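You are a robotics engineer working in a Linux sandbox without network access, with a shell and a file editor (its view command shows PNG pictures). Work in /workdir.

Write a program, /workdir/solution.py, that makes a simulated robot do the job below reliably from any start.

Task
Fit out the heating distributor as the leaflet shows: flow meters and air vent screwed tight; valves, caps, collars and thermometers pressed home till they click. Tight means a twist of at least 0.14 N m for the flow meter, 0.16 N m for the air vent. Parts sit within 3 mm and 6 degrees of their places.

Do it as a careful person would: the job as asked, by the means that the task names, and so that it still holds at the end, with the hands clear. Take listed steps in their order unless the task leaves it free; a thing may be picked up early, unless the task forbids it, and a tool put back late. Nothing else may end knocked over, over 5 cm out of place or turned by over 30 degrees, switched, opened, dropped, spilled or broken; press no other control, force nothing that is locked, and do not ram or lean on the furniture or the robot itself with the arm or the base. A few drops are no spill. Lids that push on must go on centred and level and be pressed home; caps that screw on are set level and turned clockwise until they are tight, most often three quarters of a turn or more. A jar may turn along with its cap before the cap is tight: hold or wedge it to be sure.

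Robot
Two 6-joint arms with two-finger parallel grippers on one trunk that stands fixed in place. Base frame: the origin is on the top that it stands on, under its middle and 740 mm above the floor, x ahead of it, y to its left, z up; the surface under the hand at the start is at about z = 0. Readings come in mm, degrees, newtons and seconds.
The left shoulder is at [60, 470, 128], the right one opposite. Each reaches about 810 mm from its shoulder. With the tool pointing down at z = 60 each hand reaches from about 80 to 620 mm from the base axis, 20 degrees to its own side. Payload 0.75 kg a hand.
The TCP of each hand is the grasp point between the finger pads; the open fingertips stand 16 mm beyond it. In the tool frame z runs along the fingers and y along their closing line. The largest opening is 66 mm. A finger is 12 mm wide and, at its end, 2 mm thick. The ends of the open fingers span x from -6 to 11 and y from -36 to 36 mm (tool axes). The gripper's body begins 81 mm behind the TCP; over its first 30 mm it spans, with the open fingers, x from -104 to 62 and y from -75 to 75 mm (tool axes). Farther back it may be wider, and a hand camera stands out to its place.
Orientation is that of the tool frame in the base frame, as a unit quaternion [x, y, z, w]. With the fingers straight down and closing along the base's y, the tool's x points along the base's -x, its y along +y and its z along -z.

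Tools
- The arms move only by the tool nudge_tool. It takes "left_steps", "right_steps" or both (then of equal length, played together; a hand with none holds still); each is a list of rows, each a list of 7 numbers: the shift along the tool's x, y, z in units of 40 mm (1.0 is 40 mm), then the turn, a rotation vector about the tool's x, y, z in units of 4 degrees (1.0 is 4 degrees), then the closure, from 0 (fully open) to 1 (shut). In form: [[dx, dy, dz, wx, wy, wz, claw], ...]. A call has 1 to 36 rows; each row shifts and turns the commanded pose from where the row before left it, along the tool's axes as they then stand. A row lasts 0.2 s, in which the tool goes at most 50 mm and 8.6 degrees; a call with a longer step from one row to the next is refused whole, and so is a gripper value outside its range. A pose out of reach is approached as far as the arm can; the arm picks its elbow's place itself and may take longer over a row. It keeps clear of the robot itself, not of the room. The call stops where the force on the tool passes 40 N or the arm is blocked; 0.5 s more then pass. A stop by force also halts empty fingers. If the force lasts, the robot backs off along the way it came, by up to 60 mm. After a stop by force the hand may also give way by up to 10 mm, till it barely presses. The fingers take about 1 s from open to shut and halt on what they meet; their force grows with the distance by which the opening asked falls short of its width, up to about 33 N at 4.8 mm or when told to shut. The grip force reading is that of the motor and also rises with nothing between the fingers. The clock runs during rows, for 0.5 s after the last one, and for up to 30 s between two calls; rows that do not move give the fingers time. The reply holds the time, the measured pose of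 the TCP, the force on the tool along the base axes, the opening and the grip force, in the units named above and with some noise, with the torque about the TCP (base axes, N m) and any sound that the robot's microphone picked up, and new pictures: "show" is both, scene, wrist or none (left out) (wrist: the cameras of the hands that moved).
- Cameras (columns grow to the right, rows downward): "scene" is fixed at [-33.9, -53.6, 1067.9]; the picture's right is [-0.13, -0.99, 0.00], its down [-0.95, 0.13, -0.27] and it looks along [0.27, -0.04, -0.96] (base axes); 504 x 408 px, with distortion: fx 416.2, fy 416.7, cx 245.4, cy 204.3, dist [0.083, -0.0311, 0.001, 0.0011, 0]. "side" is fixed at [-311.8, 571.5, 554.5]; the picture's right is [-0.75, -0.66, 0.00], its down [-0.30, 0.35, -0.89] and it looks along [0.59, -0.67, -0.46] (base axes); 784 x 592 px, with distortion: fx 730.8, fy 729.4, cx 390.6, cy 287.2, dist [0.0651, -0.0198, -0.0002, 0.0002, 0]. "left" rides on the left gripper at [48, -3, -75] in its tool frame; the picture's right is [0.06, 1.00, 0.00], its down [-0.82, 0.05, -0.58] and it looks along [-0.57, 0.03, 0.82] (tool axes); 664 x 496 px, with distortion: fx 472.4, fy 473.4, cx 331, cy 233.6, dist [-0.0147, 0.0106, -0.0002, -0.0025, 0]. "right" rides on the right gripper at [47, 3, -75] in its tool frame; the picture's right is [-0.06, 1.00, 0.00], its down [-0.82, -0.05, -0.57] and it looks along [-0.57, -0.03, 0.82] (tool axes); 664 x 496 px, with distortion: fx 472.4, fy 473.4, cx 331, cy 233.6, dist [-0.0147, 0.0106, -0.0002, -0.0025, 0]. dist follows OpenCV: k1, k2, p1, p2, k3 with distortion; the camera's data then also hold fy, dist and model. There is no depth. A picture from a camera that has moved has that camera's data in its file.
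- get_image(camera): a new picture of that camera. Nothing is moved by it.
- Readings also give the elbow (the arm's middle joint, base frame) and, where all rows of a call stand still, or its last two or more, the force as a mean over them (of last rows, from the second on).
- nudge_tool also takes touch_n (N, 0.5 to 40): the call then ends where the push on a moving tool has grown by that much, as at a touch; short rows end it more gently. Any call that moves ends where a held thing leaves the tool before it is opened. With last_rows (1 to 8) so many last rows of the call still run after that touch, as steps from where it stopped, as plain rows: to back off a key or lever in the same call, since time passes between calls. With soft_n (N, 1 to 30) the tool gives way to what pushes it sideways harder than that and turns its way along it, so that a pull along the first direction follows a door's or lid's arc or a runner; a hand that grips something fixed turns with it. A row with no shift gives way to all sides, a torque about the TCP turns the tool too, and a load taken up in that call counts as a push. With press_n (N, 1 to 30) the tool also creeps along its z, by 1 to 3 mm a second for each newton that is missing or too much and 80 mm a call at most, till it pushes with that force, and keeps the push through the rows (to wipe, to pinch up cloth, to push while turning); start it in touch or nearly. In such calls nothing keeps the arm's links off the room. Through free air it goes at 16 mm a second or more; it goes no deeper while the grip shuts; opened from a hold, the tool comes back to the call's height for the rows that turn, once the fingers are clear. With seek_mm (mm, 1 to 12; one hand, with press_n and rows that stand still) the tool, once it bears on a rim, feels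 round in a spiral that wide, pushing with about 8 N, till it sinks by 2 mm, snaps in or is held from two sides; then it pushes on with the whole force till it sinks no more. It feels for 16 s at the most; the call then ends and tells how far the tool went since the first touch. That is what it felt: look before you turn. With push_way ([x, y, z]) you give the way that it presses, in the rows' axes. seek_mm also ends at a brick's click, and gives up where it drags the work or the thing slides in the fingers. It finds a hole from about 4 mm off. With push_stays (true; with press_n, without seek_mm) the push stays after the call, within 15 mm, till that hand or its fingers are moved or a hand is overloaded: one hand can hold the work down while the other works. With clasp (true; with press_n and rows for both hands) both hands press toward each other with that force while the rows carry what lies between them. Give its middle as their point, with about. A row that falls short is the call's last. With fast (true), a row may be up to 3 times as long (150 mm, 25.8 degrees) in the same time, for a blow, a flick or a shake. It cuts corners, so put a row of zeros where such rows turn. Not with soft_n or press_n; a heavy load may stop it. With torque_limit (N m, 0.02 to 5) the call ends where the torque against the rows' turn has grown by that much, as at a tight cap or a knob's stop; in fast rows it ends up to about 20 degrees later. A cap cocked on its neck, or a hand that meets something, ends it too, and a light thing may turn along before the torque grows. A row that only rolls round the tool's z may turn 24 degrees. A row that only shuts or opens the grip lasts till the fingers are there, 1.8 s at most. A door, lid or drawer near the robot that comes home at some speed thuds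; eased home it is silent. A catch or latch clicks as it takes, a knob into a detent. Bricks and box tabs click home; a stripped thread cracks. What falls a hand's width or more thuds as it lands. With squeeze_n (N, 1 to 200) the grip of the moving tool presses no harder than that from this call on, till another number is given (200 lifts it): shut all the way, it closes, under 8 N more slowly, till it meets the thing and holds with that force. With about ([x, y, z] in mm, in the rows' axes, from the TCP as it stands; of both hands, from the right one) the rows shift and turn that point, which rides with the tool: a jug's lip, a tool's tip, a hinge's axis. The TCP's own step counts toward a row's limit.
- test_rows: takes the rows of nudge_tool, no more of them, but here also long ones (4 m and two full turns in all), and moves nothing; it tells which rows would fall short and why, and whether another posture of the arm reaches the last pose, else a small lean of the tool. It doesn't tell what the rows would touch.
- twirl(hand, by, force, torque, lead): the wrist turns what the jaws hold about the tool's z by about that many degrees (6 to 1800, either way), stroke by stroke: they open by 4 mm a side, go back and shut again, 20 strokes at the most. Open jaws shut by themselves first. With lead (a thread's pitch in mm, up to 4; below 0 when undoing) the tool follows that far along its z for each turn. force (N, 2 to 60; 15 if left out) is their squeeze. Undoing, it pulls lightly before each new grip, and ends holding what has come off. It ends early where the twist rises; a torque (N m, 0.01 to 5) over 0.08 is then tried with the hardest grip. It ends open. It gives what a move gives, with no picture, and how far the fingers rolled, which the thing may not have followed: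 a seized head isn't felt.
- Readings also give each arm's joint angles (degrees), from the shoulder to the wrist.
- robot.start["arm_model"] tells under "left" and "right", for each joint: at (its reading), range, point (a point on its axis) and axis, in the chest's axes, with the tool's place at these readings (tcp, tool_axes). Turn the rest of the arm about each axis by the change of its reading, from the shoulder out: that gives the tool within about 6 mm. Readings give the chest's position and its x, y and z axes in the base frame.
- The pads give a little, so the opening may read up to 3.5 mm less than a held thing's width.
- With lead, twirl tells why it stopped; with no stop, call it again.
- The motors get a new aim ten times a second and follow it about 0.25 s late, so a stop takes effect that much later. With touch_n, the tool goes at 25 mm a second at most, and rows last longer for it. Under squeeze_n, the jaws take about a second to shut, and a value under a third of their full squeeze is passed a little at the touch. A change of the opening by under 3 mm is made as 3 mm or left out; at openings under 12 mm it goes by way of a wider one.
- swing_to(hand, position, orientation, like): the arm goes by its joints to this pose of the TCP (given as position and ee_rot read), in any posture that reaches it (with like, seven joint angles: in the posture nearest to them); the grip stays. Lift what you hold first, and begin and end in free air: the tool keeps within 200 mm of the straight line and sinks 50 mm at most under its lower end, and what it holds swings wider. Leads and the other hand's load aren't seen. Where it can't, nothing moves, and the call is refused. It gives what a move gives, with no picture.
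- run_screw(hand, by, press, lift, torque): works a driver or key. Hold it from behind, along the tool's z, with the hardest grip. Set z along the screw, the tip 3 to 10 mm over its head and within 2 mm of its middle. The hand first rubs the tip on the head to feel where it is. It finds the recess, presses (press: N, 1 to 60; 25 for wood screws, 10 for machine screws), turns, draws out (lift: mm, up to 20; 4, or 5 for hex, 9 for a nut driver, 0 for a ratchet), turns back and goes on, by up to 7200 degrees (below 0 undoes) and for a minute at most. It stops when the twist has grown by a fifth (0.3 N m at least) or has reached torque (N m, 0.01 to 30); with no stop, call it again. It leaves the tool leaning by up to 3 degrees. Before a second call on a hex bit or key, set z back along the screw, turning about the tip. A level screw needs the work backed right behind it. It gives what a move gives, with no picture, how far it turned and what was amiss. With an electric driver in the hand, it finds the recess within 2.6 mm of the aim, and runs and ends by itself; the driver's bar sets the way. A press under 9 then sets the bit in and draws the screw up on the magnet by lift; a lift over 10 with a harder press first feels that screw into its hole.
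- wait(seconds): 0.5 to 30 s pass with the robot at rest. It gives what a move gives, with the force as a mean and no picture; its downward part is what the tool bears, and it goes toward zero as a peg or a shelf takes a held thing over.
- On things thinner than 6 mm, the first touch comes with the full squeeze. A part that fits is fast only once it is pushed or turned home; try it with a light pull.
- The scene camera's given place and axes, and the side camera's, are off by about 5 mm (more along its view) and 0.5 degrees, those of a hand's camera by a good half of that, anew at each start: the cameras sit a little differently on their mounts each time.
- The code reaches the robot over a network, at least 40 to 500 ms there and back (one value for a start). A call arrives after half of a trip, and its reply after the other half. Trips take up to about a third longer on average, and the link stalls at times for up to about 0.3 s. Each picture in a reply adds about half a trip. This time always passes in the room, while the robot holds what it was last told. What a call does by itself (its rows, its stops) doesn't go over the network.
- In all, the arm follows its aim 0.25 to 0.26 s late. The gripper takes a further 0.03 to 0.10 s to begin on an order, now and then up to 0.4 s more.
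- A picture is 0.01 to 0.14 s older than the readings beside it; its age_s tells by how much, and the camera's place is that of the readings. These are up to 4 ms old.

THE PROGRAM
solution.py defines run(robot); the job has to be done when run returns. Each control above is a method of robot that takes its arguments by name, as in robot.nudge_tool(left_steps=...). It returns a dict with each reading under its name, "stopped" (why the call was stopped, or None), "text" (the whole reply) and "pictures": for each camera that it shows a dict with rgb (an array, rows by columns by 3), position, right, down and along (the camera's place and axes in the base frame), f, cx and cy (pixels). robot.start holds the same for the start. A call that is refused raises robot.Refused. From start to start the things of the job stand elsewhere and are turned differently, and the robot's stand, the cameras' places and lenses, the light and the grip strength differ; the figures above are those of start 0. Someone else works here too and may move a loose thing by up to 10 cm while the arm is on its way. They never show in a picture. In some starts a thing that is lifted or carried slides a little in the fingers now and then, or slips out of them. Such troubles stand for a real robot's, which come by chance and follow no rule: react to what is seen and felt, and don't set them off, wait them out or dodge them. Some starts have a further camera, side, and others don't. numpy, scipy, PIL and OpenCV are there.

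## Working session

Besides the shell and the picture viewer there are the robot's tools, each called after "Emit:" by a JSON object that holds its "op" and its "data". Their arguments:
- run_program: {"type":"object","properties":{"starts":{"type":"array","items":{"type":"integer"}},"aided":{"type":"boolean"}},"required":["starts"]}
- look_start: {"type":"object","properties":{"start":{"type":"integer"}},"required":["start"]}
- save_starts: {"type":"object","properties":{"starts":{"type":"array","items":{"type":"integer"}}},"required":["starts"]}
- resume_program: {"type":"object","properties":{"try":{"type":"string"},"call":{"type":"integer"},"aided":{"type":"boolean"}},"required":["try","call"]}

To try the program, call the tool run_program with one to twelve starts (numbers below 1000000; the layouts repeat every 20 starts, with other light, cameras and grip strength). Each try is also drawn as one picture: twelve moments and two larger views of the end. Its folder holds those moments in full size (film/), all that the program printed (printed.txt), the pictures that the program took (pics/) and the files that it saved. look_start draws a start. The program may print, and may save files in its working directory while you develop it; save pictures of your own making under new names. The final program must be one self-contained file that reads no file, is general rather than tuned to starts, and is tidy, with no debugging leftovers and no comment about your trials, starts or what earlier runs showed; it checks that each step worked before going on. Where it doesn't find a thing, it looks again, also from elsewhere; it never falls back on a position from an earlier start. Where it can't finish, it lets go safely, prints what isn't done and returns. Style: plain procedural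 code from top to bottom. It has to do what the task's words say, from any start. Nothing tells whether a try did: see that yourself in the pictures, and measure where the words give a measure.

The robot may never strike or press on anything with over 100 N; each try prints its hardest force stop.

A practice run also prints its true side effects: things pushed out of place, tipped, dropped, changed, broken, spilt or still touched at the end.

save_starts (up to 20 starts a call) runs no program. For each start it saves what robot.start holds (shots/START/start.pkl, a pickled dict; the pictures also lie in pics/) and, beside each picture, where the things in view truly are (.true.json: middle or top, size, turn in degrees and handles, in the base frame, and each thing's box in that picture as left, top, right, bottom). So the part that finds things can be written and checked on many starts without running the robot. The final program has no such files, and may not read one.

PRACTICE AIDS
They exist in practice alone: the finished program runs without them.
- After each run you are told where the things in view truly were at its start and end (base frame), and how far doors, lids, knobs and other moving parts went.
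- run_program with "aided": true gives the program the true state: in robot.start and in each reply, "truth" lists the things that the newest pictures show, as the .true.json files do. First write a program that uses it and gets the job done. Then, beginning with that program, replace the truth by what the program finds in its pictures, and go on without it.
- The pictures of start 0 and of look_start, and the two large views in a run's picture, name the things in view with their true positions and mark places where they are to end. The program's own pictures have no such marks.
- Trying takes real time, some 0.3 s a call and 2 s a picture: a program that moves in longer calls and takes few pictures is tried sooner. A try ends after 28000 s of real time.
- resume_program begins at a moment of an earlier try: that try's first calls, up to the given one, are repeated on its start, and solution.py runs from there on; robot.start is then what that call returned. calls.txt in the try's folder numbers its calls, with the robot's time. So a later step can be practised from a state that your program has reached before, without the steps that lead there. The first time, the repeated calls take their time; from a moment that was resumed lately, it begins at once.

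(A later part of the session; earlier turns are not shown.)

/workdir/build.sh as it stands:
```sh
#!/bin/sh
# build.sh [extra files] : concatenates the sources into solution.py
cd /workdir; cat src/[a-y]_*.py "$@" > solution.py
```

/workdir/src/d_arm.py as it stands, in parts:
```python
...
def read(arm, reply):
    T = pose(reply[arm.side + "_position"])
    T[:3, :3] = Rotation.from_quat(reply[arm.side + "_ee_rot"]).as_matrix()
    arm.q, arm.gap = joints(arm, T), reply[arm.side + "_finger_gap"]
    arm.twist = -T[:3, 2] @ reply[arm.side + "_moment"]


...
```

```bash
cd /workdir; ./build.sh; python -c "import ast;ast.parse(open('solution.py').read())"; awk 'length>120' solution.py | wc -l; cat src/a_head.py src/b_geom.py src/c_shapes.py src/d_arm.py
```

```text
0
"""Fits out the heating distributor in the order of its leaflet.

The hand cameras find the distributor and calibrate both arms against it. Each part is then found,
picked, measured in the fingers, set into its seat, screwed or pressed home, and checked.
Lengths are in mm, forces in N, joint angles in radians and other angles in degrees.
"""
from itertools import islice, product
from types import SimpleNamespace as Record

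import cv2
import numpy as np
from scipy.optimize import least_squares
from scipy.spatial import ConvexHull
from scipy.spatial.transform import Rotation

UP = np.array([0.0, 0.0, 1.0])
RANDOM = np.random.default_rng(0)


class Setback(Exception):
    """A step did not go as planned, and is worth another try."""


class Failure(Exception):
    """The job cannot be finished."""


# ---------------------------------------------------------------- poses

def pose(position=(0, 0, 0), turn=(0, 0, 0)):
    """A 4 x 4 pose from a position and a rotation vector."""
    T = np.eye(4)
    T[:3, :3] = cv2.Rodrigues(np.radians(turn, dtype=float))[0]
    T[:3, 3] = position
    return T


def inverse(T):
    out = np.eye(4)
    out[:3, :3] = T[:3, :3].T
    out[:3, 3] = -T[:3, :3].T @ T[:3, 3]
    return out


def apply(T, points):
    return np.asarray(points) @ T[:3, :3].T + T[:3, 3]


def raised(T, height):
    return pose((0, 0, height)) @ T


def along(T, distance):
    """The pose T shifted along its own z."""
    return T @ pose((0, 0, distance))


def difference(A, B):
    """The shift and the turn, in the outer frame's axes, that lead from pose A to pose B."""
    return np.r_[B[:3, 3] - A[:3, 3], Rotation.from_matrix(B[:3, :3] @ A[:3, :3].T).as_rotvec(degrees=True)]


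def moved(T, by):
    """The pose T shifted by by[:3] and turned about its own origin by by[3:], in the outer frame's axes."""
    out = pose(turn=by[3:]) @ T
    out[:3, 3] = T[:3, 3] + by[:3]
    return out


def length(v):
    return np.linalg.norm(v, axis=-1)


def unit(v):
    return v / np.maximum(length(v), 1e-9)[..., None]


def angle_between(a, b):
    return np.degrees(np.arccos(np.clip(a @ b, -1, 1)))


def bearing(v):
    return np.degrees(np.arctan2(v[1], v[0]))


def leaning(position, yaw, tilt):
    """A pose whose z leans from the vertical by tilt toward the direction yaw."""
    return pose(position, (0, 0, yaw)) @ pose(turn=(0, tilt, 0))


def hand_pose(position, yaw, tilt=0):
    """Fingers down and the camera looking toward yaw; a positive tilt lowers the camera's side."""
    return leaning(position, yaw, 180 - tilt)


def ramp(value, low, high):
    return np.clip((value - low) / (high - low), 0, 1)


# ---------------------------------------------------------------- shapes

PLAIN, BRASS, RED, BLUE, BLACK, WHITE = range(6)


def shape(name, solids, rings, lines=(), marks=()):
    """Solids are upright cylinders (x, y, bottom, top, radius, colour) and marks are flat ones that only
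    give a colour. Rings (x, y, z, radius) and lines (two points each) are the edges seen in pictures."""
    solids = np.array(solids, float).reshape(-1, 6)
    return Record(name=name, solids=solids, rings=np.array(rings, float).reshape(-1, 4),
                  lines=np.array(lines, float).reshape(-1, 2, 3),
                  painted=np.vstack([solids, np.reshape(marks, (-1, 6))]))


def turned(name, solids, rings, marks=(), grip=(0, 0)):
    """A shape that is round about its z. It is given from its foot up, and its origin is its middle.
    The fingers take it between the two heights of grip."""
    half = solids[-1][1] / 2
    solids, marks = ([(0, 0, low - half, high - half, *rest) for low, high, *rest in rows] for rows in (solids, marks))
    made = shape(name, solids, [(0, 0, z - half, radius) for z, radius in rings], marks=marks)
    made.half, made.width, made.grip = half, 2 * made.solids[:, 4].max(), np.subtract(grip, half)
    made.bare, made.nest = made, None
    return made


def thermometer(name, colour):
    return turned(name, [(0, 21.6, 3.7, PLAIN), (21.6, 31.6, 17.9, colour), (31.6, 33, 14, WHITE)],
                  [(0, 3.7), (21.6, 17.9), (31.6, 17.9), (33, 14)], grip=(21.6, 31.6))


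def nest(height, radius, bore):
    return turned("nest", [(0, height, radius, BLACK)], [(0, radius), (height, radius), (height, bore)],
                  [(height, height + 0.1, bore, PLAIN)])


def joined(body, part, offset):
    """A shape with a part added to it."""
    shift = np.array([*offset, offset[2], 0, 0])
    marks = np.vstack([body.painted[len(body.solids):], part.painted[len(part.solids):] + shift])
    return shape(body.name, np.vstack([body.solids, part.solids + shift]),
                 np.vstack([body.rings, part.rings + (*offset, 0)]), body.lines, marks)


def nested(part, ring, lift):
    """A part as it stands in its nest, with its foot that far over the tray."""
    down = ring.half - part.half - lift
    made = shape(part.name, np.vstack([ring.solids + (0, 0, down, down, 0, 0), part.solids]),
                 np.vstack([ring.rings[:2] + (0, 0, down, 0), part.rings]), marks=part.painted[len(part.solids):])
    made.half, made.bare, made.nest = part.half + lift, part, ring
    return made


FLOW_METER = turned("flow meter", [(0, 10, 7.85, BRASS), (10, 22, 13.4, BLACK), (22, 62, 7.5, PLAIN)],
                    [(0, 6.85), (1, 7.85), (10, 7.85), (10, 13.4), (22, 13.4), (22, 7.5), (33, 7.5), (39, 7.5),
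                     (45, 7.5), (51, 7.5), (57, 7.5), (62, 7.2)], [(22, 22.1, 13.4, PLAIN)], grip=(10, 22))
AIR_VENT = turned("air vent", [(0, 10, 5.7, BRASS), (10, 20, 9.5, BRASS), (20, 50, 14.9, BRASS), (50, 53, 13, BRASS),
                               (53, 61, 4.45, BLACK)],
                  [(0, 5.7), (20, 14.9), (50, 14.9), (53, 13), (53, 4.45), (61, 4.45)], grip=(27, 50))
COLLAR = turned("collar", [(0, 12, 16.9, RED)], [(0, 16.75), (0, 14), (12, 16.9), (12, 8.1)],
                [(12, 12.1, 8.1, PLAIN), (-0.1, 0, 8.1, PLAIN)], grip=(0.5, 12))
VALVE = turned("valve insert", [(0, 18, 8.85, BRASS), (18, 28, 11.45, BRASS), (28, 34, 1.95, PLAIN)],
               [(0, 7.7), (5.2, 8.85), (6.7, 8.85), (11.2, 8.85), (12.7, 8.85), (18, 11.45), (28, 11.45), (34, 1.95)],
               grip=(18, 28))
CAP = turned("cap", [(0, 24.7, 16.2, BLUE), (24.7, 27, 14, BLUE)], [(0, 16.2), (0, 13.4), (24.7, 16), (27, 14)],
             grip=(10, 24.7))
RED_THERMOMETER = thermometer("red thermometer", RED)
BLUE_THERMOMETER = thermometer("blue thermometer", BLUE)
for part in (FLOW_METER, AIR_VENT, COLLAR, VALVE, CAP, RED_THERMOMETER, BLUE_THERMOMETER):
    part.tray = "left" if part.name in ("valve insert", "cap", "blue thermometer") else "right"
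METER_NEST, VENT_NEST = nest(12, 12.7, 9.2), nest(12, 11, 7.5)
VALVE_NEST, STEM_NEST = nest(8, 13.7, 10.3), nest(22, 8.3, 5)

# The ways in which things rest on a tray: shape, tilt, height of the middle, the colours that give them away,
# and how far the match has to exceed that of a more usual way.
RESTS = [(nested(FLOW_METER, METER_NEST, 2), 0, 33, [BLACK], 0),
         (FLOW_METER, 99, 12, [BRASS, BLACK], 0), (FLOW_METER, 87, 15, [BRASS], 0),
         (FLOW_METER, 74, 19, [BRASS], 0.05), (FLOW_METER, 110, 17, [BRASS], 0.05),
         (nested(AIR_VENT, VENT_NEST, 2), 0, 33, [BRASS], 0), (AIR_VENT, 90, 15, [BRASS], 0.05),
         (nested(VALVE, VALVE_NEST, 0), 0, 17.5, [BRASS, BLACK], 0), (VALVE, 81, 12, [BRASS], 0),
         (VALVE, 0, 17, [BRASS], 0.05), (VALVE, 150, 16, [BRASS], 0.1),
         (METER_NEST, 0, 6, [BLACK], 0.1), (VALVE_NEST, 0, 4, [BLACK], 0.1),
         (COLLAR, 0, 6, [RED], 0), (COLLAR, 18, 11, [RED], 0.18), (COLLAR, 90, 17, [RED], 0.1),
         (COLLAR, 162, 11, [RED], 0.2), (COLLAR, 180, 6, [RED], 0.08),
         (CAP, 0, 13.5, [BLUE], 0), (CAP, 24, 18, [BLUE], 0.1), (CAP, 90, 16, [BLUE], 0.05),
         (CAP, 156, 18, [BLUE], 0.1), (CAP, 180, 13.5, [BLUE], 0.05)]
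for dial, tint in ((RED_THERMOMETER, RED), (BLUE_THERMOMETER, BLUE)):
    RESTS += [(nested(dial, STEM_NEST, 2), 0, 19, [tint], 0), (dial, 56, 12, [tint], 0.05),
              (dial, 90, 18, [tint], 0.05), (dial, 180, 16.5, [tint], 0.1)]

TRAY_FLOOR = 4
TRAY_AHEAD, TRAY_ASIDE = 332, 315     # where to look for a tray first: ahead of the robot, aside of the distributor
TRAY_SIZE = np.array([120, 131])      # from its middle
TRAY_RIMS = np.array([[(-120, -131, 0), (-116.5, 131, 12)], [(116.5, -131, 0), (120, 131, 12)],
                      [(-120, -131, 0), (120, -127.5, 12)], [(-120, 127.5, 0), (120, 131, 12)]])
TRAY_NESTS = {"left": [(0, 0), (0, 78), (0, -78), (70, 0)], "right": [(0, 0), (0, 78), (0, -78), (70, 78), (70, -78)]}

BAR_TOP = 73
MIDDLE = 85                 # height of the distributor's origin, which lies between its middle sockets
FLOW_BAR, RETURN_BAR = 40, -40
CIRCUITS, WELL_END, VENT_END = (56, 0, -56), 112, -112


def distributor():
    solids, rings, lines, marks = [], [], [], []
    sockets = [(FLOW_BAR, y, 8.5, [(84, 13.45)]) for y in CIRCUITS]
    sockets += [(RETURN_BAR, y, 9.35, [(85.2, 15.9), (90, 13)]) for y in CIRCUITS]
    sockets += [(x, WELL_END, 4.25, [(94, 8.95)]) for x in (FLOW_BAR, RETURN_BAR)]
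    sockets += [(FLOW_BAR, VENT_END, 6.4, [(84, 10.9)])]
    for x, y, bore, steps in sockets:
        low = BAR_TOP - MIDDLE
        rings.append((x, y, low, steps[0][1]))
        for top, radius in steps:
            solids.append((x, y, low, top - MIDDLE, radius, BRASS))
            low = top - MIDDLE
            rings.append((x, y, low, radius))
        rings.append((x, y, low, bore))
        marks.append((x, y, low, low + 0.1, bore, PLAIN))
    for x, colour in ((FLOW_BAR, RED), (RETURN_BAR, BLUE)):
        z = BAR_TOP - MIDDLE
        corners = [(x - 8.95, 73.5, z), (x + 8.95, 73.5, z), (x + 8.95, 99.5, z), (x - 8.95, 99.5, z)]
        lines += list(zip(corners, corners[1:] + corners[:1]))
        marks += [(x, y, z, z + 0.1, 8.7, colour) for y in (82.4, 90.6)]
    return shape("distributor", solids, rings, lines, marks)


DISTRIBUTOR = distributor()

# The hand in the tool frame. A finger is given by sections: z, x from and to, y from and to beyond half the gap.
FINGER = np.array([(17, -1.3, 10.2, 0, 2.2), (0, -8, 13, 1, 9.5), (-31, -20.5, 22, 4, 24.5),
                   (-48, -27, 32, 5, 29), (-72, -20, 23, 7, 28)])
FINGER_EDGES = np.array([[(10.2, 0, 17), (-1.3, 0, 17)], [(-1.3, 0, 17), (-18.4, 4.6, -30)],
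                         [(9.9, 5.8, 9), (15.9, 17.9, -20)]])
PALM = np.array([[(-34, -76, -105), (32, 76, -72)], [(32, -14, -112), (62, 14, -67)],
                 [(-115, -24, -145), (-30, 24, -94)], [(-38, -38, -235), (38, 38, -105)]])
WIDEST = 66


def both_sides(points, gap):
    """Points on one finger, placed on both fingers at that opening."""
    points = points + (0, gap / 2, 0)
    return np.concatenate([points, points * (1, -1, 1)])


def thing(kind, at):
    return Record(shape=kind, pose=at)


# ---------------------------------------------------------------- arms

AXES = np.degrees([(0, 0, 1), (0, 1, 0), (0, 1, 0), (0, 0, 1), (0, 1, 0), (0, 0, 1)])
FRICTION = np.radians([0.14, 0.35, 0.2, 0.12, 0.14, 0.18])   # lag of each joint behind its command
DRAG = np.radians([0, 0.075, 0.055, 0.1, 0.25, 0])           # further lag for each N m of gravity
SAG = np.radians([0, 0.15, 0.045, 0.3, 0.3, 0])              # how far each N m of gravity pulls a joint along
COMPLIANCE = np.radians([0, 0.216, 0.252, 0, 1.54, 0])       # how far a command lies ahead for each N m that it pushes
LOWEST = np.radians([-150, -80, 16, -140, 14, -165])
HIGHEST = np.radians([150, 66, 158, 140, 120, 165])
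RESERVE = np.radians(4)       # how far a joint may go beyond these limits, which are kept in planning


def make_arm(robot, side):
    model = robot.start["arm_model"][side]
    shoulder, elbow, wrist = np.array(model["point"])[[1, 3, 5]]
    links = [0, length(elbow - shoulder), length(wrist - elbow), 0, length(model["tcp"] - wrist), 0]
    arm = Record(side=side, shoulder=shoulder + robot.start["chest position"], links=links,
                 errors=np.zeros(19), sense=np.zeros(6), claw=0.0, held=None, parked=False, clicks=0,
                 unreached=[], failed=False)
    read(arm, robot.start)
    arm.aim = arm.q + lead(arm, arm.q)
    picture = robot.start["pictures"][side]
    lens = pose(picture["position"])
    lens[:3, :3] = Rotation.from_matrix(np.transpose([picture[k] for k in ("right", "down", "along")])).as_matrix()
    arm.drawn_mount = inverse(frames(arm, arm.q)[-1]) @ lens
    return arm


def frames(arm, q):
    """The pose at each joint, from the waist out; the last one is the tool's."""
    T, out = pose(arm.shoulder), []
    for angle, axis, link in zip(q, AXES, arm.links):
        T = T @ pose(turn=axis * angle)
        out.append(T)
        T = T.copy()
        T[:3, 3] += link * T[:3, 2]
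    return out


def joints(arm, T):
    """The joint angles that give the tool this pose; a pose out of reach gives a straight elbow."""
    _, upper, fore, _, hand, _ = arm.links
    wrist = T[:3, 3] - hand * T[:3, 2] - arm.shoulder
    span = length(wrist)
    waist = np.arctan2(wrist[1], wrist[0])
    bend = np.arccos(np.clip((span ** 2 - upper ** 2 - fore ** 2) / (2 * upper * fore), -1, 1))
    lean = np.arccos(wrist[2] / span) - np.arctan2(fore * np.sin(bend), upper + fore * np.cos(bend))
    R = leaning((0, 0, 0), np.degrees(waist), np.degrees(lean + bend))[:3, :3].T @ T[:3, :3]
    return np.array([waist, lean, bend, np.arctan2(R[1, 2], R[0, 2]), np.arccos(np.clip(R[2, 2], -1, 1)),
                     np.arctan2(R[2, 1], -R[2, 0])])


def within_limits(q, beyond=0):
    return bool(np.all((q > LOWEST - beyond) & (q < HIGHEST + beyond)))


def leverage(links, point):
    """The torque on each joint (N m) of one newton that pulls a point down."""
    return -1e-3 * np.cross(links[np.arange(6), :3, AXES.argmax(1)], point - links[:, :3, 3])[:, 2]


def gravity(arm, q):
    """The torque of the arm's weight on each joint."""
    links = np.array(frames(arm, q))
    return 9.81 * (leverage(links, links[4, :3, 3]) + 0.9 * leverage(links, along(links[5], -90)[:3, 3]))


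def lead(arm, q):
    """How far the command has to lie ahead of joints that last moved in the sense arm.sense."""
    load = gravity(arm, q)
    return arm.sense * (FRICTION + DRAG * np.abs(load)) - SAG * load


def misreading(arm, q):
    """True joint angles less those that are read: a fixed part, and a part that grows with the load."""
    return np.radians(arm.errors[:6] + np.r_[0, arm.errors[6:10], 0] * gravity(arm, q))


def tool(arm, q=None):
    """Where the tool truly is at these joint readings."""
    q = arm.q if q is None else q
    return pose(arm.errors[10:13]) @ frames(arm, q + misreading(arm, q))[-1]


def mount(arm):
    """The hand camera's pose in the tool frame."""
    return moved(arm.drawn_mount, arm.errors[13:19])


def readings_for(arm, T):
    """The joint readings at which the tool truly has this pose."""
    q = joints(arm, pose(-arm.errors[10:13]) @ T)
    return q - misreading(arm, q - misreading(arm, q))


def read(arm, reply):
    T = pose(reply[arm.side + "_position"])
    T[:3, :3] = Rotation.from_quat(reply[arm.side + "_ee_rot"]).as_matrix()
    arm.q, arm.gap = joints(arm, T), reply[arm.side + "_finger_gap"]
    arm.twist = -T[:3, 2] @ reply[arm.side + "_moment"]


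def send(robot, arm, steps, **options):
    """Play steps (shift and turn along the tool's axes) with the present closure."""
    rows = [[*map(float, np.divide(step, (40, 40, 40, 4, 4, 4))), arm.claw] for step in steps]
    try:
        reply = robot.nudge_tool(**{arm.side + "_steps": rows}, **options)
    except robot.Refused as refusal:
        arm.aim = arm.q + lead(arm, arm.q)
        raise Setback(f"a move was refused: {refusal}") from None
    read(arm, reply)
    arm.parked = False
    arm.clicks += "snap" in reply.get("heard", "")
    if reply["stopped"]:
        arm.sense = np.zeros(6)
        arm.aim = arm.q + lead(arm, arm.q)
    return reply


def steer(robot, arm, aims, show="none", **options):
    """Command these joint angles one after the other, each in as few rows as it takes."""
    poses = [frames(arm, arm.aim)[-1]]
    for before, aim in zip([arm.aim, *aims], aims):
        step = difference(poses[-1], frames(arm, aim)[-1])
        rows = int(max(length(step[:3]) / 46, length(step[3:]) / 8)) + 1
        poses += [frames(arm, q)[-1] for q in np.linspace(before, aim, rows + 1)[1:]]
    steps = [difference(np.eye(4), inverse(A) @ B) for A, B in zip(poses, poses[1:])]
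    arm.aim = aims[-1]
    for first in range(0, len(steps), 36):
        reply = send(robot, arm, steps[first:first + 36], show=show if first + 36 >= len(steps) else "none", **options)
        if reply["stopped"]:
            break
    return reply


def follow(robot, arm, path, free=True, **options):
    """Lead the joints through these readings. After a move in free air the lag is known anew."""
    aims, before = [], arm.q
    for q in path:
        moving = np.abs(q - before) > np.radians(0.06)
        arm.sense, before = np.where(moving, np.sign(q - before), arm.sense), np.where(moving, q, before)
        aims.append(q + lead(arm, q))
    reply = steer(robot, arm, aims, **options)
    if free and not reply["stopped"]:
        arm.aim = arm.q + lead(arm, arm.q)
    return reply


def relax(robot, arm):
    """Take the strain out of the joints where they stand."""
    arm.sense = np.zeros(6)
    steer(robot, arm, list(np.linspace(arm.aim, arm.q + lead(arm, arm.q), 3)[1:]))


def joint_line(arm, start, end, pace=26):
    """Evenly turning joints, eased at both ends, with the tool going at most pace mm a row."""
    poses = [frames(arm, q)[-1] for q in np.linspace(start, end, 7)]
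    steps = np.array([difference(A, B) for A, B in zip(poses, poses[1:])])
    rows = 6 * max(length(steps[:, :3]).max() / pace, length(steps[:, 3:]).max() / 6.5)
    count = int(np.ceil(rows)) + 2
    speeds = np.minimum(1, (np.minimum(np.arange(count), np.arange(count)[::-1]) + 1) / 3)
    return list(start + (np.cumsum(speeds) / speeds.sum())[:, None] * (end - start))


def straight_line(arm, start, end, pace):
    """The joint readings that take the tool straight from one pose to another."""
    step = difference(start, end)
    count = max(1, int(np.ceil(max(length(step[:3]) / pace, length(step[3:]) / 4))))
    return [readings_for(arm, moved(start, step * (k + 1) / count)) for k in range(count)]


def unhindered(reply):
    if reply["stopped"]:
        raise Setback("the arm was stopped: " + reply["stopped"])
    return reply


def glide(robot, arm, goal, pace=8, **options):
    return unhindered(follow(robot, arm, straight_line(arm, tool(arm), goal, pace), **options))


def run_up(arm, goal, onward):
    """Readings that end just short of a pose, with each joint's friction taken up for the move that follows."""
    q = readings_for(arm, goal)
    sense = np.where(readings_for(arm, onward) > q - 1e-3, 1, -1)
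    return [q - sense * share * np.radians([0.5, 0.4, 0.5, 0.8, 0.8, 0.8]) for share in (1, 0.7, 0.4, 0.4, 0.4)]


def dipped(arm, q, depth):
    """Joint readings with the tool that much lower, by a turn of the shoulder alone."""
    return q + np.eye(6)[1] * depth / length((tool(arm, q)[:3, 3] - arm.shoulder)[:2])


def dip(robot, arm, depth, pace=6):
    arm.aim = arm.q + lead(arm, arm.q)
    path = np.linspace(arm.q, dipped(arm, arm.q, depth), int(abs(depth) / pace) + 3)[1:]
    return unhindered(follow(robot, arm, list(path)))


def open_to(arm, gap):
    """Set the opening that the fingers take in the next move."""
    arm.claw = float(np.clip(1 - gap / WIDEST, 0, 1))


def set_gap(robot, arm, gap, **options):
    open_to(arm, gap)
    return send(robot, arm, np.zeros((1, 6)), **options)
```

```bash
cd /workdir; cat src/e_vision.py src/f_room.py
```

```text
# ---------------------------------------------------------------- pictures

FAINT_EDGE = 0.1
BLURS = np.geomspace(4, 1.5, 5)
NUDGES = np.array([(x, y, 0, 0, 0, 0) for x, y in product(range(-12, 13, 3), repeat=2)], float)
GLARE = 0.8         # how much white counts as brass on a polished part


def look(robot, arm):
    return view_in(arm, send(robot, arm, np.zeros((1, 6)), show="wrist"))


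def view_in(arm, reply):
    """The picture of the hand's camera in a reply, with the posture at which it was taken."""
    return make_view(arm, reply["pictures"][arm.side])


def make_view(arm, picture):
    K = np.array([[picture["f"], 0, picture["cx"]], [0, picture.get("fy", picture["f"]), picture["cy"]], [0, 0, 1]])
    lens = np.array(picture.get("dist", np.zeros(5)), float)
    rgb = blurred(cv2.undistort(np.ascontiguousarray(picture["rgb"]), K, lens).astype(np.float32), 0.7) + 14
    opponents = np.float32([(0.33, 0.33, 0.33), (0.65, 0.65, -1.3), (1.3, -1.3, 0)])
    dx, dy = (cv2.Sobel(rgb, cv2.CV_32F, *order, scale=0.25) / blurred(rgb, 5) @ opponents.T
              for order in ((1, 0), (0, 1)))
    doubled = np.dstack([(dx * dx - dy * dy).sum(2), (2 * dx * dy).sum(2)])      # each edge at twice its angle
    grain, light = doubled / (length(doubled)[..., None] + FAINT_EDGE ** 2), np.log(rgb).mean(2)
    return Record(arm=arm, q=arm.q, gap=arm.gap, K=K, light=light, dx=dx, dy=dy, colours=colour_maps(rgb, light),
                  grains=[blurred(grain, blur) for blur in BLURS])


def blurred(image, sigma):
    return cv2.GaussianBlur(image, (0, 0), sigma)


def colour_maps(rgb, light):
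    """For each colour, how surely each pixel has it."""
    r, g, b = np.moveaxis(np.log(rgb), 2, 0)
    usual = np.percentile(light, 70)
    colours = np.zeros((6,) + light.shape, np.float32)
    colours[BRASS] = ramp(2 * g - r - b, 0.22, 0.42) * ramp(r - b, 0.3, 0.5)
    colours[RED] = ramp(r - g - np.abs(g - b), 0.2, 0.4)
    colours[BLUE] = ramp(2 * b - r - g, 0.52, 0.78)
    grey = 1 - colours.max(0)
    colours[BLACK] = grey * ramp(usual - light, 0.4, 0.6)
    colours[WHITE] = grey * ramp(light - usual, 0.05, 0.25) * ramp(np.abs(r - b), 0.4, 0.25)
    return colours


def camera(view):
    return tool(view.arm, view.q) @ mount(view.arm)


def project(view, eye, points):
    local = (points - eye[:3, 3]) @ eye[:3, :3]
    return local[..., :2] / np.maximum(local[..., 2:], 1) * view.K[[0, 1], [0, 1]] + view.K[:2, 2]


def sample(image, pixels):
    """The image at these pixels, and zero beyond its border."""
    flat = pixels.reshape(-1, 2).astype(np.float32)
    padded = np.vstack([flat, np.zeros((512 - len(flat) % 512, 2), np.float32)]).reshape(-1, 512, 2)
    values = cv2.remap(image, padded, None, cv2.INTER_LINEAR)
    return values.reshape(-1, *image.shape[2:])[:len(flat)].reshape(pixels.shape[:-1] + image.shape[2:])


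def entries(solids, source, targets, inset=0.0):
    """At what share of the way from the source to each target each solid is entered (inf if it is missed)."""
    way = (targets - source)[:, None] + 1e-9
    offset = source[:2] - solids[:, :2]
    a, b = (way[..., :2] ** 2).sum(-1), (offset * way[..., :2]).sum(-1)
    root = np.sqrt(np.maximum(b * b - a * ((offset ** 2).sum(-1) - (solids[:, 4] - inset) ** 2), 0))
    ends = (solids[:, 2] + inset - source[2]) / way[..., 2], (solids[:, 3] - inset - source[2]) / way[..., 2]
    enter = np.maximum((-b - root) / a, np.minimum(*ends))
    return np.where((np.minimum((-b + root) / a, np.maximum(*ends)) > enter) & (enter > 0), enter, np.inf)


def finger_faces():
    corners = [(x, y, z) for z, x0, x1, y0, y1 in FINGER[:4] for x in (x0, x1) for y in (y0, y1)]
    return ConvexHull(corners).equations


FINGER_FACES = finger_faces()


def in_sight(view, eye, points, things):
    """Which points lie in the picture and behind neither a finger nor one of the things."""
    pixels = project(view, eye, points)
    seen = np.all((pixels > 6) & (pixels < np.subtract(view.light.shape[::-1], 7)), axis=1)
    for other in things:
        inward = inverse(other.pose)
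        shares = entries(other.shape.solids, apply(inward, eye[:3, 3]), apply(inward, points), 0.3)
        seen &= shares.min(1, initial=np.inf) > 1
    to_tool = mount(view.arm) @ inverse(eye)
    for flip in ((1, 1, 1), (1, -1, 1)):
        source, targets = (apply(to_tool, p) * flip - (0, view.gap / 2, 0) for p in (eye[:3, 3], points))
        outside = FINGER_FACES[:, :3] @ source + FINGER_FACES[:, 3] - 0.8
        rate = (targets - source) @ FINGER_FACES[:, :3].T + 1e-9
        crossing = -outside / rate
        seen &= np.where(rate < 0, crossing, 0).max(1) > np.minimum(np.where(rate > 0, crossing, 1).min(1), 1)
    return seen


def outline(item, eye):
    """Points on a thing's edges and on its contour as seen from the eye, and the edges' directions there."""
    source = apply(inverse(item.pose), eye[:3, 3])
    points, ways, lines = [], [], list(item.shape.lines)
    for x, y, z, radius in item.shape.rings:
        angles = np.linspace(0, 2 * np.pi, int(8 + 2.5 * radius), endpoint=False)
        points.append(np.c_[x + radius * np.cos(angles), y + radius * np.sin(angles), np.full_like(angles, z)])
        ways.append(np.c_[-np.sin(angles), np.cos(angles), 0 * angles])
    for x, y, low, high, radius, _ in item.shape.solids:
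        away = source[:2] - (x, y)
        if length(away) > radius and high - low > 3:
            for angle in np.arctan2(away[1], away[0]) + np.arccos(radius / length(away)) * np.array([1, -1]):
                lines.append([(x + radius * np.cos(angle), y + radius * np.sin(angle), z) for z in (low, high)])
    for start, end in np.array(lines).reshape(-1, 2, 3):
        points.append(np.linspace(start, end, int(length(end - start) / 2) + 3)[1:-1])
        ways.append(np.tile(unit(end - start), (len(points[-1]), 1)))
    return apply(item.pose, np.vstack(points)), np.vstack(ways) @ item.pose[:3, :3].T


def visible_edges(view, eye, item, others):
    """The visible edge points of a thing, and the edges' normals in the picture."""
    points, ways = outline(item, eye)
    seen = in_sight(view, eye, points, [item] + others)
    return points[seen], normals(view, eye, points[seen], ways[seen])


def normals(view, eye, points, ways):
    return unit(project(view, eye, points + 0.1 * ways) - project(view, eye, points))[:, ::-1] * (1, -1)


def patches(view, eye, item, others):
    """Points that show each of a thing's colours, and points just beside it that should not, with weights."""
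    inward, painted = inverse(item.pose), item.shape.painted
    source = apply(inward, eye[:3, 3])
    sizes = painted[:, 4] * (2 * painted[:, 4] + painted[:, 3] - painted[:, 2])
    chosen = painted[RANDOM.choice(len(painted), 500, p=sizes / sizes.sum())]
    angles, radii = RANDOM.uniform(0, 2 * np.pi, 500), (chosen[:, 4] + 6) * np.sqrt(RANDOM.random(500))
    targets = np.c_[chosen[:, 0] + radii * np.cos(angles), chosen[:, 1] + radii * np.sin(angles),
                    RANDOM.uniform(chosen[:, 2] - 6, chosen[:, 3] + 6)]
    shares = entries(painted, source, targets)
    hit = np.isfinite(shares.min(1))
    points = apply(item.pose, source + np.where(hit, shares.min(1), 1)[:, None] * (targets - source))
    shown = np.where(hit, painted[shares.argmin(1), 5], PLAIN).astype(int)
    seen = in_sight(view, eye, points, others)
    weights = np.zeros((500, 6), np.float32)
    for colour in set(shown[seen]) - {PLAIN}:
        inside, beside = seen & (shown == colour), seen & ~hit
        share = np.sqrt(inside.sum())
        weights[inside, colour] = share / inside.sum()
        weights[beside, colour] = -0.7 * share / max(beside.sum(), 1)
    weights /= max(weights[weights > 0].sum(), 1e-6)
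    weights[:, WHITE] += GLARE * np.maximum(weights[:, BRASS], 0) * (item.shape.name == "valve insert")
    used = weights.any(1)
    return points[used], weights[used]


def displaced(points, centre, changes):
    """The points under each of many changes of pose about a centre."""
    turns = Rotation.from_rotvec(changes[:, 3:], degrees=True).as_matrix()
    return (points - centre) @ turns.transpose(0, 2, 1) + (centre + changes[:, None, :3])


def colour_match(view, eye, points, weights):
    pixels = project(view, eye, points)
    return sum(sample(view.colours[colour], pixels) @ weights[:, colour]
               for colour in np.flatnonzero(weights.any(0))) + np.zeros(points.shape[:-2])


def hunt(view, item, others, spread, rounds):
    """Move a thing to where colours and edges fit best nearby. The spread is a 6 x 6 root of its covariance."""
    eye, scope = camera(view), spread
    for level in np.linspace(0, len(BLURS) - 1, rounds).round().astype(int):
        changes, centre = np.vstack([np.zeros(6), RANDOM.normal(size=(300, 6)) @ scope.T]), item.pose[:3, 3]
        points, weights = patches(view, eye, item, others)
        scores = colour_match(view, eye, displaced(points, centre, changes), weights)
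        points, across = (part[::2] for part in visible_edges(view, eye, item, others))
        doubled = np.c_[across[:, 0] ** 2 - across[:, 1] ** 2, 2 * across[:, 0] * across[:, 1]]
        found = sample(view.grains[level], project(view, eye, displaced(points, centre, changes)))
        scores += BLURS[level] / 2 * (found * doubled).sum((1, 2)) / (len(points) + 10)
        best = changes[np.argsort(-scores)[:20]]
        item.pose = moved(item.pose, best[:10].mean(0))
        scope = np.linalg.cholesky(0.7 * np.cov(best.T) + 0.25 * scope @ scope.T + 1e-6 * np.eye(6))


def nearest_edges(view, pixels, across, reach):
    """How far along each normal the nearest plain edge lies, and how much that is worth."""
    steps = np.arange(-int(2.5 * reach) - 2, int(2.5 * reach) + 3)
    beside = np.array([-1.5, 0, 1.5])[:, None, None, None] * (across[:, ::-1] * (1, -1))[:, None]
    lines = pixels[:, None] + steps[:, None] * across[:, None] + beside
    dx, dy = sample(view.dx, lines).mean(0), sample(view.dy, lines).mean(0)
    slope = length(dx * across[:, None, :1] + dy * across[:, None, 1:])
    before, here, after = slope[:, :-2], slope[:, 1:-1], slope[:, 2:]
    strength = here ** 2 / (here ** 2 + FAINT_EDGE ** 2) * (0.7 + 0.3 * here / (here + 0.3))
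    worth = (here >= before) * (here > after) * strength
    best = np.arange(len(pixels)), (worth * np.exp(-steps[1:-1] ** 2 / (2 * reach ** 2))).argmax(1)
    peak = np.clip(0.5 * (before - after)[best] / np.minimum((before - 2 * here + after)[best], -1e-6), -1, 1)
    offsets = steps[1:-1][best[1]] + peak
    return offsets, worth[best] / (1 + (offsets / (0.6 * reach)) ** 2)


def snap(view, edges, at, expected, spread, reach=3.0):
    """Refine a pose on the edges that edges(eye, pose) gives. The answer holds the pose, how well
    the edges fit (0 to 1), and what the picture tells about the pose."""
    eye, prior = camera(view), np.linalg.inv(spread @ spread.T)
    for width in np.geomspace(reach, 1.5, 8):
        points, across = edges(eye, at)
        pixels = project(view, eye, points)
        offsets, worth = nearest_edges(view, pixels, across, width)
        rates = ((project(view, eye, displaced(points, at[:3, 3], np.eye(6) * 0.01)) - pixels) * across).sum(2) * 100
        information, pull = (rates * worth) @ rates.T / 4, (rates * worth) @ offsets / 4
        at = moved(at, np.linalg.solve(information + prior, pull - prior @ difference(expected, at)))
    return Record(pose=at, quality=worth.sum() / (len(worth) + 3), information=information)


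def fit(view, item, others, expected, spread, reach=3.0):
    def edges(eye, at):
        return visible_edges(view, eye, thing(item.shape, at), others)

    return snap(view, edges, item.pose, expected, spread, reach)


def best_nudge(view, eye, item, others, nudges):
    """How well a thing's colours show, at best, when it is shifted a little; and the pose for that."""
    points, weights = patches(view, eye, item, others)
    scores = colour_match(view, eye, displaced(points, item.pose[:3, 3], nudges), weights)
    return scores.max(), moved(item.pose, nudges[scores.argmax()])


def right_way_round(view, cap, others):
    """A cap's pose, turned end for end if need be: its open end is darker inside than on its rim."""
    eye, angles = camera(view), np.linspace(0, 2 * np.pi, 36, endpoint=False)
    facing = unit(eye[:3, 3] - cap.pose[:3, 3]) @ cap.pose[:3, 2]
    heights = np.full(36, np.sign(facing) * CAP.half)
    rim, inner = (apply(cap.pose, np.c_[r * np.cos(angles), r * np.sin(angles), heights]) for r in (14.6, 10))
    seen = in_sight(view, eye, rim, others) & in_sight(view, eye, inner, others)
    if abs(facing) < 0.42 or seen.sum() < 24:
        return cap.pose
    on_rim, within = (sample(view.light, project(view, eye, points[seen])) for points in (rim, inner))
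    hollow = np.median(on_rim - within)
    return cap.pose @ pose(turn=(180, 0, 0)) if (hollow > 0.27 if facing > 0 else hollow < 0.12) else cap.pose


def refit(view, item, others, spread, tries=6):
    """Find a thing again near where it was, from several guesses. The answer tells whether it is truly there."""
    results = []
    for count in range(tries):
        guess = thing(item.shape, moved(item.pose, spread @ RANDOM.normal(size=6) * (count > 0)))
        hunt(view, guess, others, spread * (0.5 if count else 1), 5)
        found = fit(view, guess, others, item.pose, spread)
        colour = best_nudge(view, camera(view), thing(item.shape, found.pose), others, NUDGES / 12)[0]
        surprise = length(np.linalg.solve(spread, difference(item.pose, found.pose)))
        results.append((found.quality + 0.2 * colour - 0.002 * surprise ** 2, found.pose, found.quality, colour))
    _, item.pose, item.quality, item.colour = max(results, key=lambda result: result[0])
    if item.shape is CAP:
        item.pose = right_way_round(view, item, others)
    colours_hidden = len(patches(view, camera(view), item, others)[0]) == 0
    return item.quality > 0.27 and (item.colour > 0.3 or colours_hidden)


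def spread_of(shift, turn, axes=np.eye(4)):
    """Standard deviations along and about the axes of a pose, as a root of their covariance."""
    return np.kron(np.eye(2), axes[:3, :3]) * np.r_[np.broadcast_to(shift, 3), np.broadcast_to(turn, 3)]


# ---------------------------------------------------------------- keeping clear

# Boxes (low and high corner) that the hands stay out of. The y of the leaning leaflet, the extinguisher
# and the wall is reckoned from the middle of the bench.
TRUNK = np.array([[(-200, -70, 0), (70, 70, 900)]])
BARS = np.array([[(-60, -156, -90), (60, 156, BAR_TOP - MIDDLE)], [(-80, -100, -90), (80, 100, 6 - MIDDLE)]])
FURNITURE = np.array([*([(500 + 0.6 * z, -290, z), (900, 290, top)] for z, top in ((0, 45), (45, 95), (95, 420))),
                      [(475, -900, 0), (900, -255, 420)], [(435, -900, 0), (900, -445, 900)]])
LIFTS = [(7, 0), (3, -10), (15, 0), (8, -25), (28, 8), (20, -35), (45, 25), (60, 45)]       # shoulder back, elbow bent
RISES = [(0, 0, 0), (0, 0, 40), (12, 0, 70), (0, 0, 90)]       # shifts of the hand that may come before such a lift
ARM_BASE = shape("arm base", [(0, 0, -128, 90, 115, PLAIN)], [])


def finger_points():
    heights = np.r_[17, 14, 10:-73:-6]
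    x0, x1, y0, y1 = (np.interp(-heights, -FINGER[:, 0], column) for column in FINGER.T[1:])
    return np.vstack([np.c_[x0 + share * (x1 - x0), y, heights] for share in np.linspace(0, 1, 4) for y in (y0, y1)])


def palm_points():
    points = []
    for low, high in PALM:
        grid = np.array(list(product(*(np.linspace(a, b, int((b - a) / 13) + 2) for a, b in zip(low, high)))))
        points.append(grid[np.any((grid == low) | (grid == high), axis=1)])
    return np.vstack(points)


FINGER_POINTS, PALM_POINTS = finger_points(), palm_points()


def rim_points(item, levels=2):
    """Points round each solid of a thing, at so many heights."""
    angles = np.linspace(0, 2 * np.pi, 10, endpoint=False)
    return apply(item.pose, [(x + radius * np.cos(a), y + radius * np.sin(a), z) for x, y, low, high, radius, _
                             in item.shape.solids for z in np.linspace(low, high, levels) for a in angles])


def outside_by(excess):
    return length(np.maximum(excess, 0)) + np.minimum(excess.max(-1), 0)


def box_distance(boxes, points):
    return outside_by(np.maximum(boxes[:, 0] - points[:, None], points[:, None] - boxes[:, 1])).min(1)


def thing_distance(item, points):
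    local, solids = apply(inverse(item.pose), points)[:, None], item.shape.solids
    sideways = length(local[..., :2] - solids[:, :2]) - solids[:, 4]
    lengthways = np.maximum(solids[:, 2] - local[..., 2], local[..., 2] - solids[:, 3])
    return outside_by(np.stack([sideways, lengthways], -1)).min(1)


def floor_at(world, point):
    """The height of the tray or the bench under a point."""
    on_tray = any(np.all(np.abs(apply(inverse(tray), point)[:2]) < TRAY_SIZE) for tray in world.trays.values())
    return TRAY_FLOOR if on_tray else 0


def distance_to_room(world, points, spared=(), floor=TRAY_FLOOR):
    """How far each point is from the nearest obstacle; small things count only nearby."""
    boxes = np.vstack([TRUNK, FURNITURE + (0, world.middle, 0)])
    gaps = np.minimum(points[:, 2] - floor, box_distance(boxes, points))
    for arm in world.arms:
        gaps = np.minimum(gaps, thing_distance(thing(ARM_BASE, pose(arm.shoulder)), points))

    def count(near, distance):
        if near.any():
            gaps[near] = np.minimum(gaps[near], distance(points[near]))

    beside_bars = box_distance(BARS[:1], apply(inverse(world.distributor.pose), points))
    count(beside_bars < 120, lambda some: box_distance(BARS, apply(inverse(world.distributor.pose), some)))
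    count(beside_bars < 95, lambda some: thing_distance(world.distributor, some))
    for tray in world.trays.values():
        count(points[:, 2] < 40, lambda some: box_distance(TRAY_RIMS, apply(inverse(tray), some)))
    for item in world.things:
        if not any(item is other for other in spared):
            count(length(points - item.pose[:3, 3]) < item.shape.half + 45, lambda some: thing_distance(item, some))
    return gaps


def clearance(world, hand, gap, held=None, spared=(), floor=TRAY_FLOOR):
    """The room to spare round the hand and what it holds. Points far from the fingertips need more of it."""
    points = np.vstack([both_sides(FINGER_POINTS, gap), PALM_POINTS] + ([rim_points(held, 4)] if held else []))
    return (distance_to_room(world, apply(hand, points), spared, floor) - 0.04 * np.maximum(-points[:, 2], 0)).min()


def route(world, arm, start, end, spare=12):
    """A free way by the joints, with the arm lifted and drawn in as much as it needs, or None."""
    def room(q):
        return clearance(world, tool(arm, q), max(arm.gap, WIDEST * (1 - arm.claw)), arm.held)

    def needed(q):
        return min(spare, *(margin + 0.1 * length(tool(arm, q)[:3, 3] - point) for point, margin in ends))

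    def is_open(first, last):
        return all(room(q) >= needed(q) for q in joint_line(arm, first, last, 14)[1:])

    def detours(q, rise):
        above = readings_for(arm, pose(rise) @ tool(arm, q))
        way = [q, above] if any(rise) and within_limits(above) and is_open(q, above) else [q]
        lifts = [way[-1] + np.radians([0, -back, bend, 0, 0, 0]) for back, bend in LIFTS]
        return [way] + [way + [lift] for lift in lifts if within_limits(lift) and is_open(way[-1], lift)]

    ends = [(tool(arm, q)[:3, 3], room(q) - 3) for q in (start, end)]
    if is_open(start, end):
        return joint_line(arm, start, end)
    for rise in RISES:
        offers = [(up + down[::-1], up[-1], down[-1]) for up, down in product(detours(start, rise), detours(end, rise))]
        for corners, *across in sorted(offers, key=lambda offer: length(np.diff(offer[0], axis=0)[:, :3]).sum()):
            if is_open(*across):
                return [q for first, last in zip(corners, corners[1:]) for q in joint_line(arm, first, last)]
    return None


def park(robot, world, arm):
    """Take an arm out of the way, over its own side of the bench."""
    if not arm.parked:
        aside = readings_for(arm, hand_pose(arm.shoulder + (230, 0, 110), 0))
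        path = route(world, arm, arm.q, aside) or route(world, arm, arm.q, aside, 6)
        if path is None:
            raise Setback("no free way back")
        unhindered(follow(robot, arm, path))
        arm.parked = True


def make_way(robot, world, arm):
    for other in world.arms:
        if other is not arm:
            park(robot, world, other)


def arrive(robot, world, arm, goal, onward):
    """Travel to a pose, ready to go on toward another, and take a picture there."""
    make_way(robot, world, arm)
    ending = run_up(arm, goal, onward)
    path = route(world, arm, arm.q, ending[0]) if within_limits(ending[0], RESERVE) else None
    arm.unreached.append(onward)
    if path is None:
        raise Setback("no free way")
    reply = unhindered(follow(robot, arm, path + ending[1:], show="wrist"))
    arm.unreached.pop()
    return view_in(arm, reply)


def strain(arm, hand):
    """How awkward a pose is for the arm: near its full reach, far wound up, or with its wrist nearly straight
    or bent so far that it trembles. A pose that it has twice failed to reach is ruled out."""
    q = joints(arm, hand) - np.radians(arm.errors[:6])
    if not within_limits(q) or sum(length(difference(hand, goal)) < 25 for goal in arm.unreached) > 1:
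        return np.inf
    _, _, bend, roll, pitch, twist = np.degrees(q)
    wrist = 3 * ramp(-pitch, -35, -14) ** 2 + ramp(pitch, 60, 90) + (roll / 150) ** 2 + (twist / 170) ** 4
    return 6 * ramp(-bend, -55, -15) ** 2 + wrist


def looking_at(point, distance, yaw, tilt):
    """The hand's pose from which a point shows just beyond the open fingertips."""
    return hand_pose(point, yaw, tilt) @ pose(-np.array((48, 0, -75)) - distance * np.array((-0.47, 0, 0.88)))


def view_from(robot, world, arm, point, distance, turn=0, tilt=0, margin=15):
    """Look at a point, as nearly as is safe with this tilt and this turn from the arm's own direction."""
    make_way(robot, world, arm)
    outward = bearing(point - arm.shoulder)
    offers = [(looking_at(point, distance + back, outward + turn + more_turn, tilt + more_tilt),
               (more_turn / 40) ** 2 + (more_tilt / 15) ** 2 + back / 20)
              for back, more_turn, more_tilt in product((0, 30, 70), range(-160, 181, 20), range(-30, 31, 10))]
    ranked = sorted(((cost + strain(arm, hand), hand) for hand, cost in offers), key=lambda offer: offer[0])
    safe = (hand for cost, hand in ranked if np.isfinite(cost) and clearance(world, hand, WIDEST, arm.held) > margin)
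    for hand in islice(safe, 15):
        path = route(world, arm, arm.q, readings_for(arm, hand))
        if path is not None:
            return view_in(arm, unhindered(follow(robot, arm, path + path[-1:] * 2, show="wrist")))
    raise Setback("no place to look from")
```

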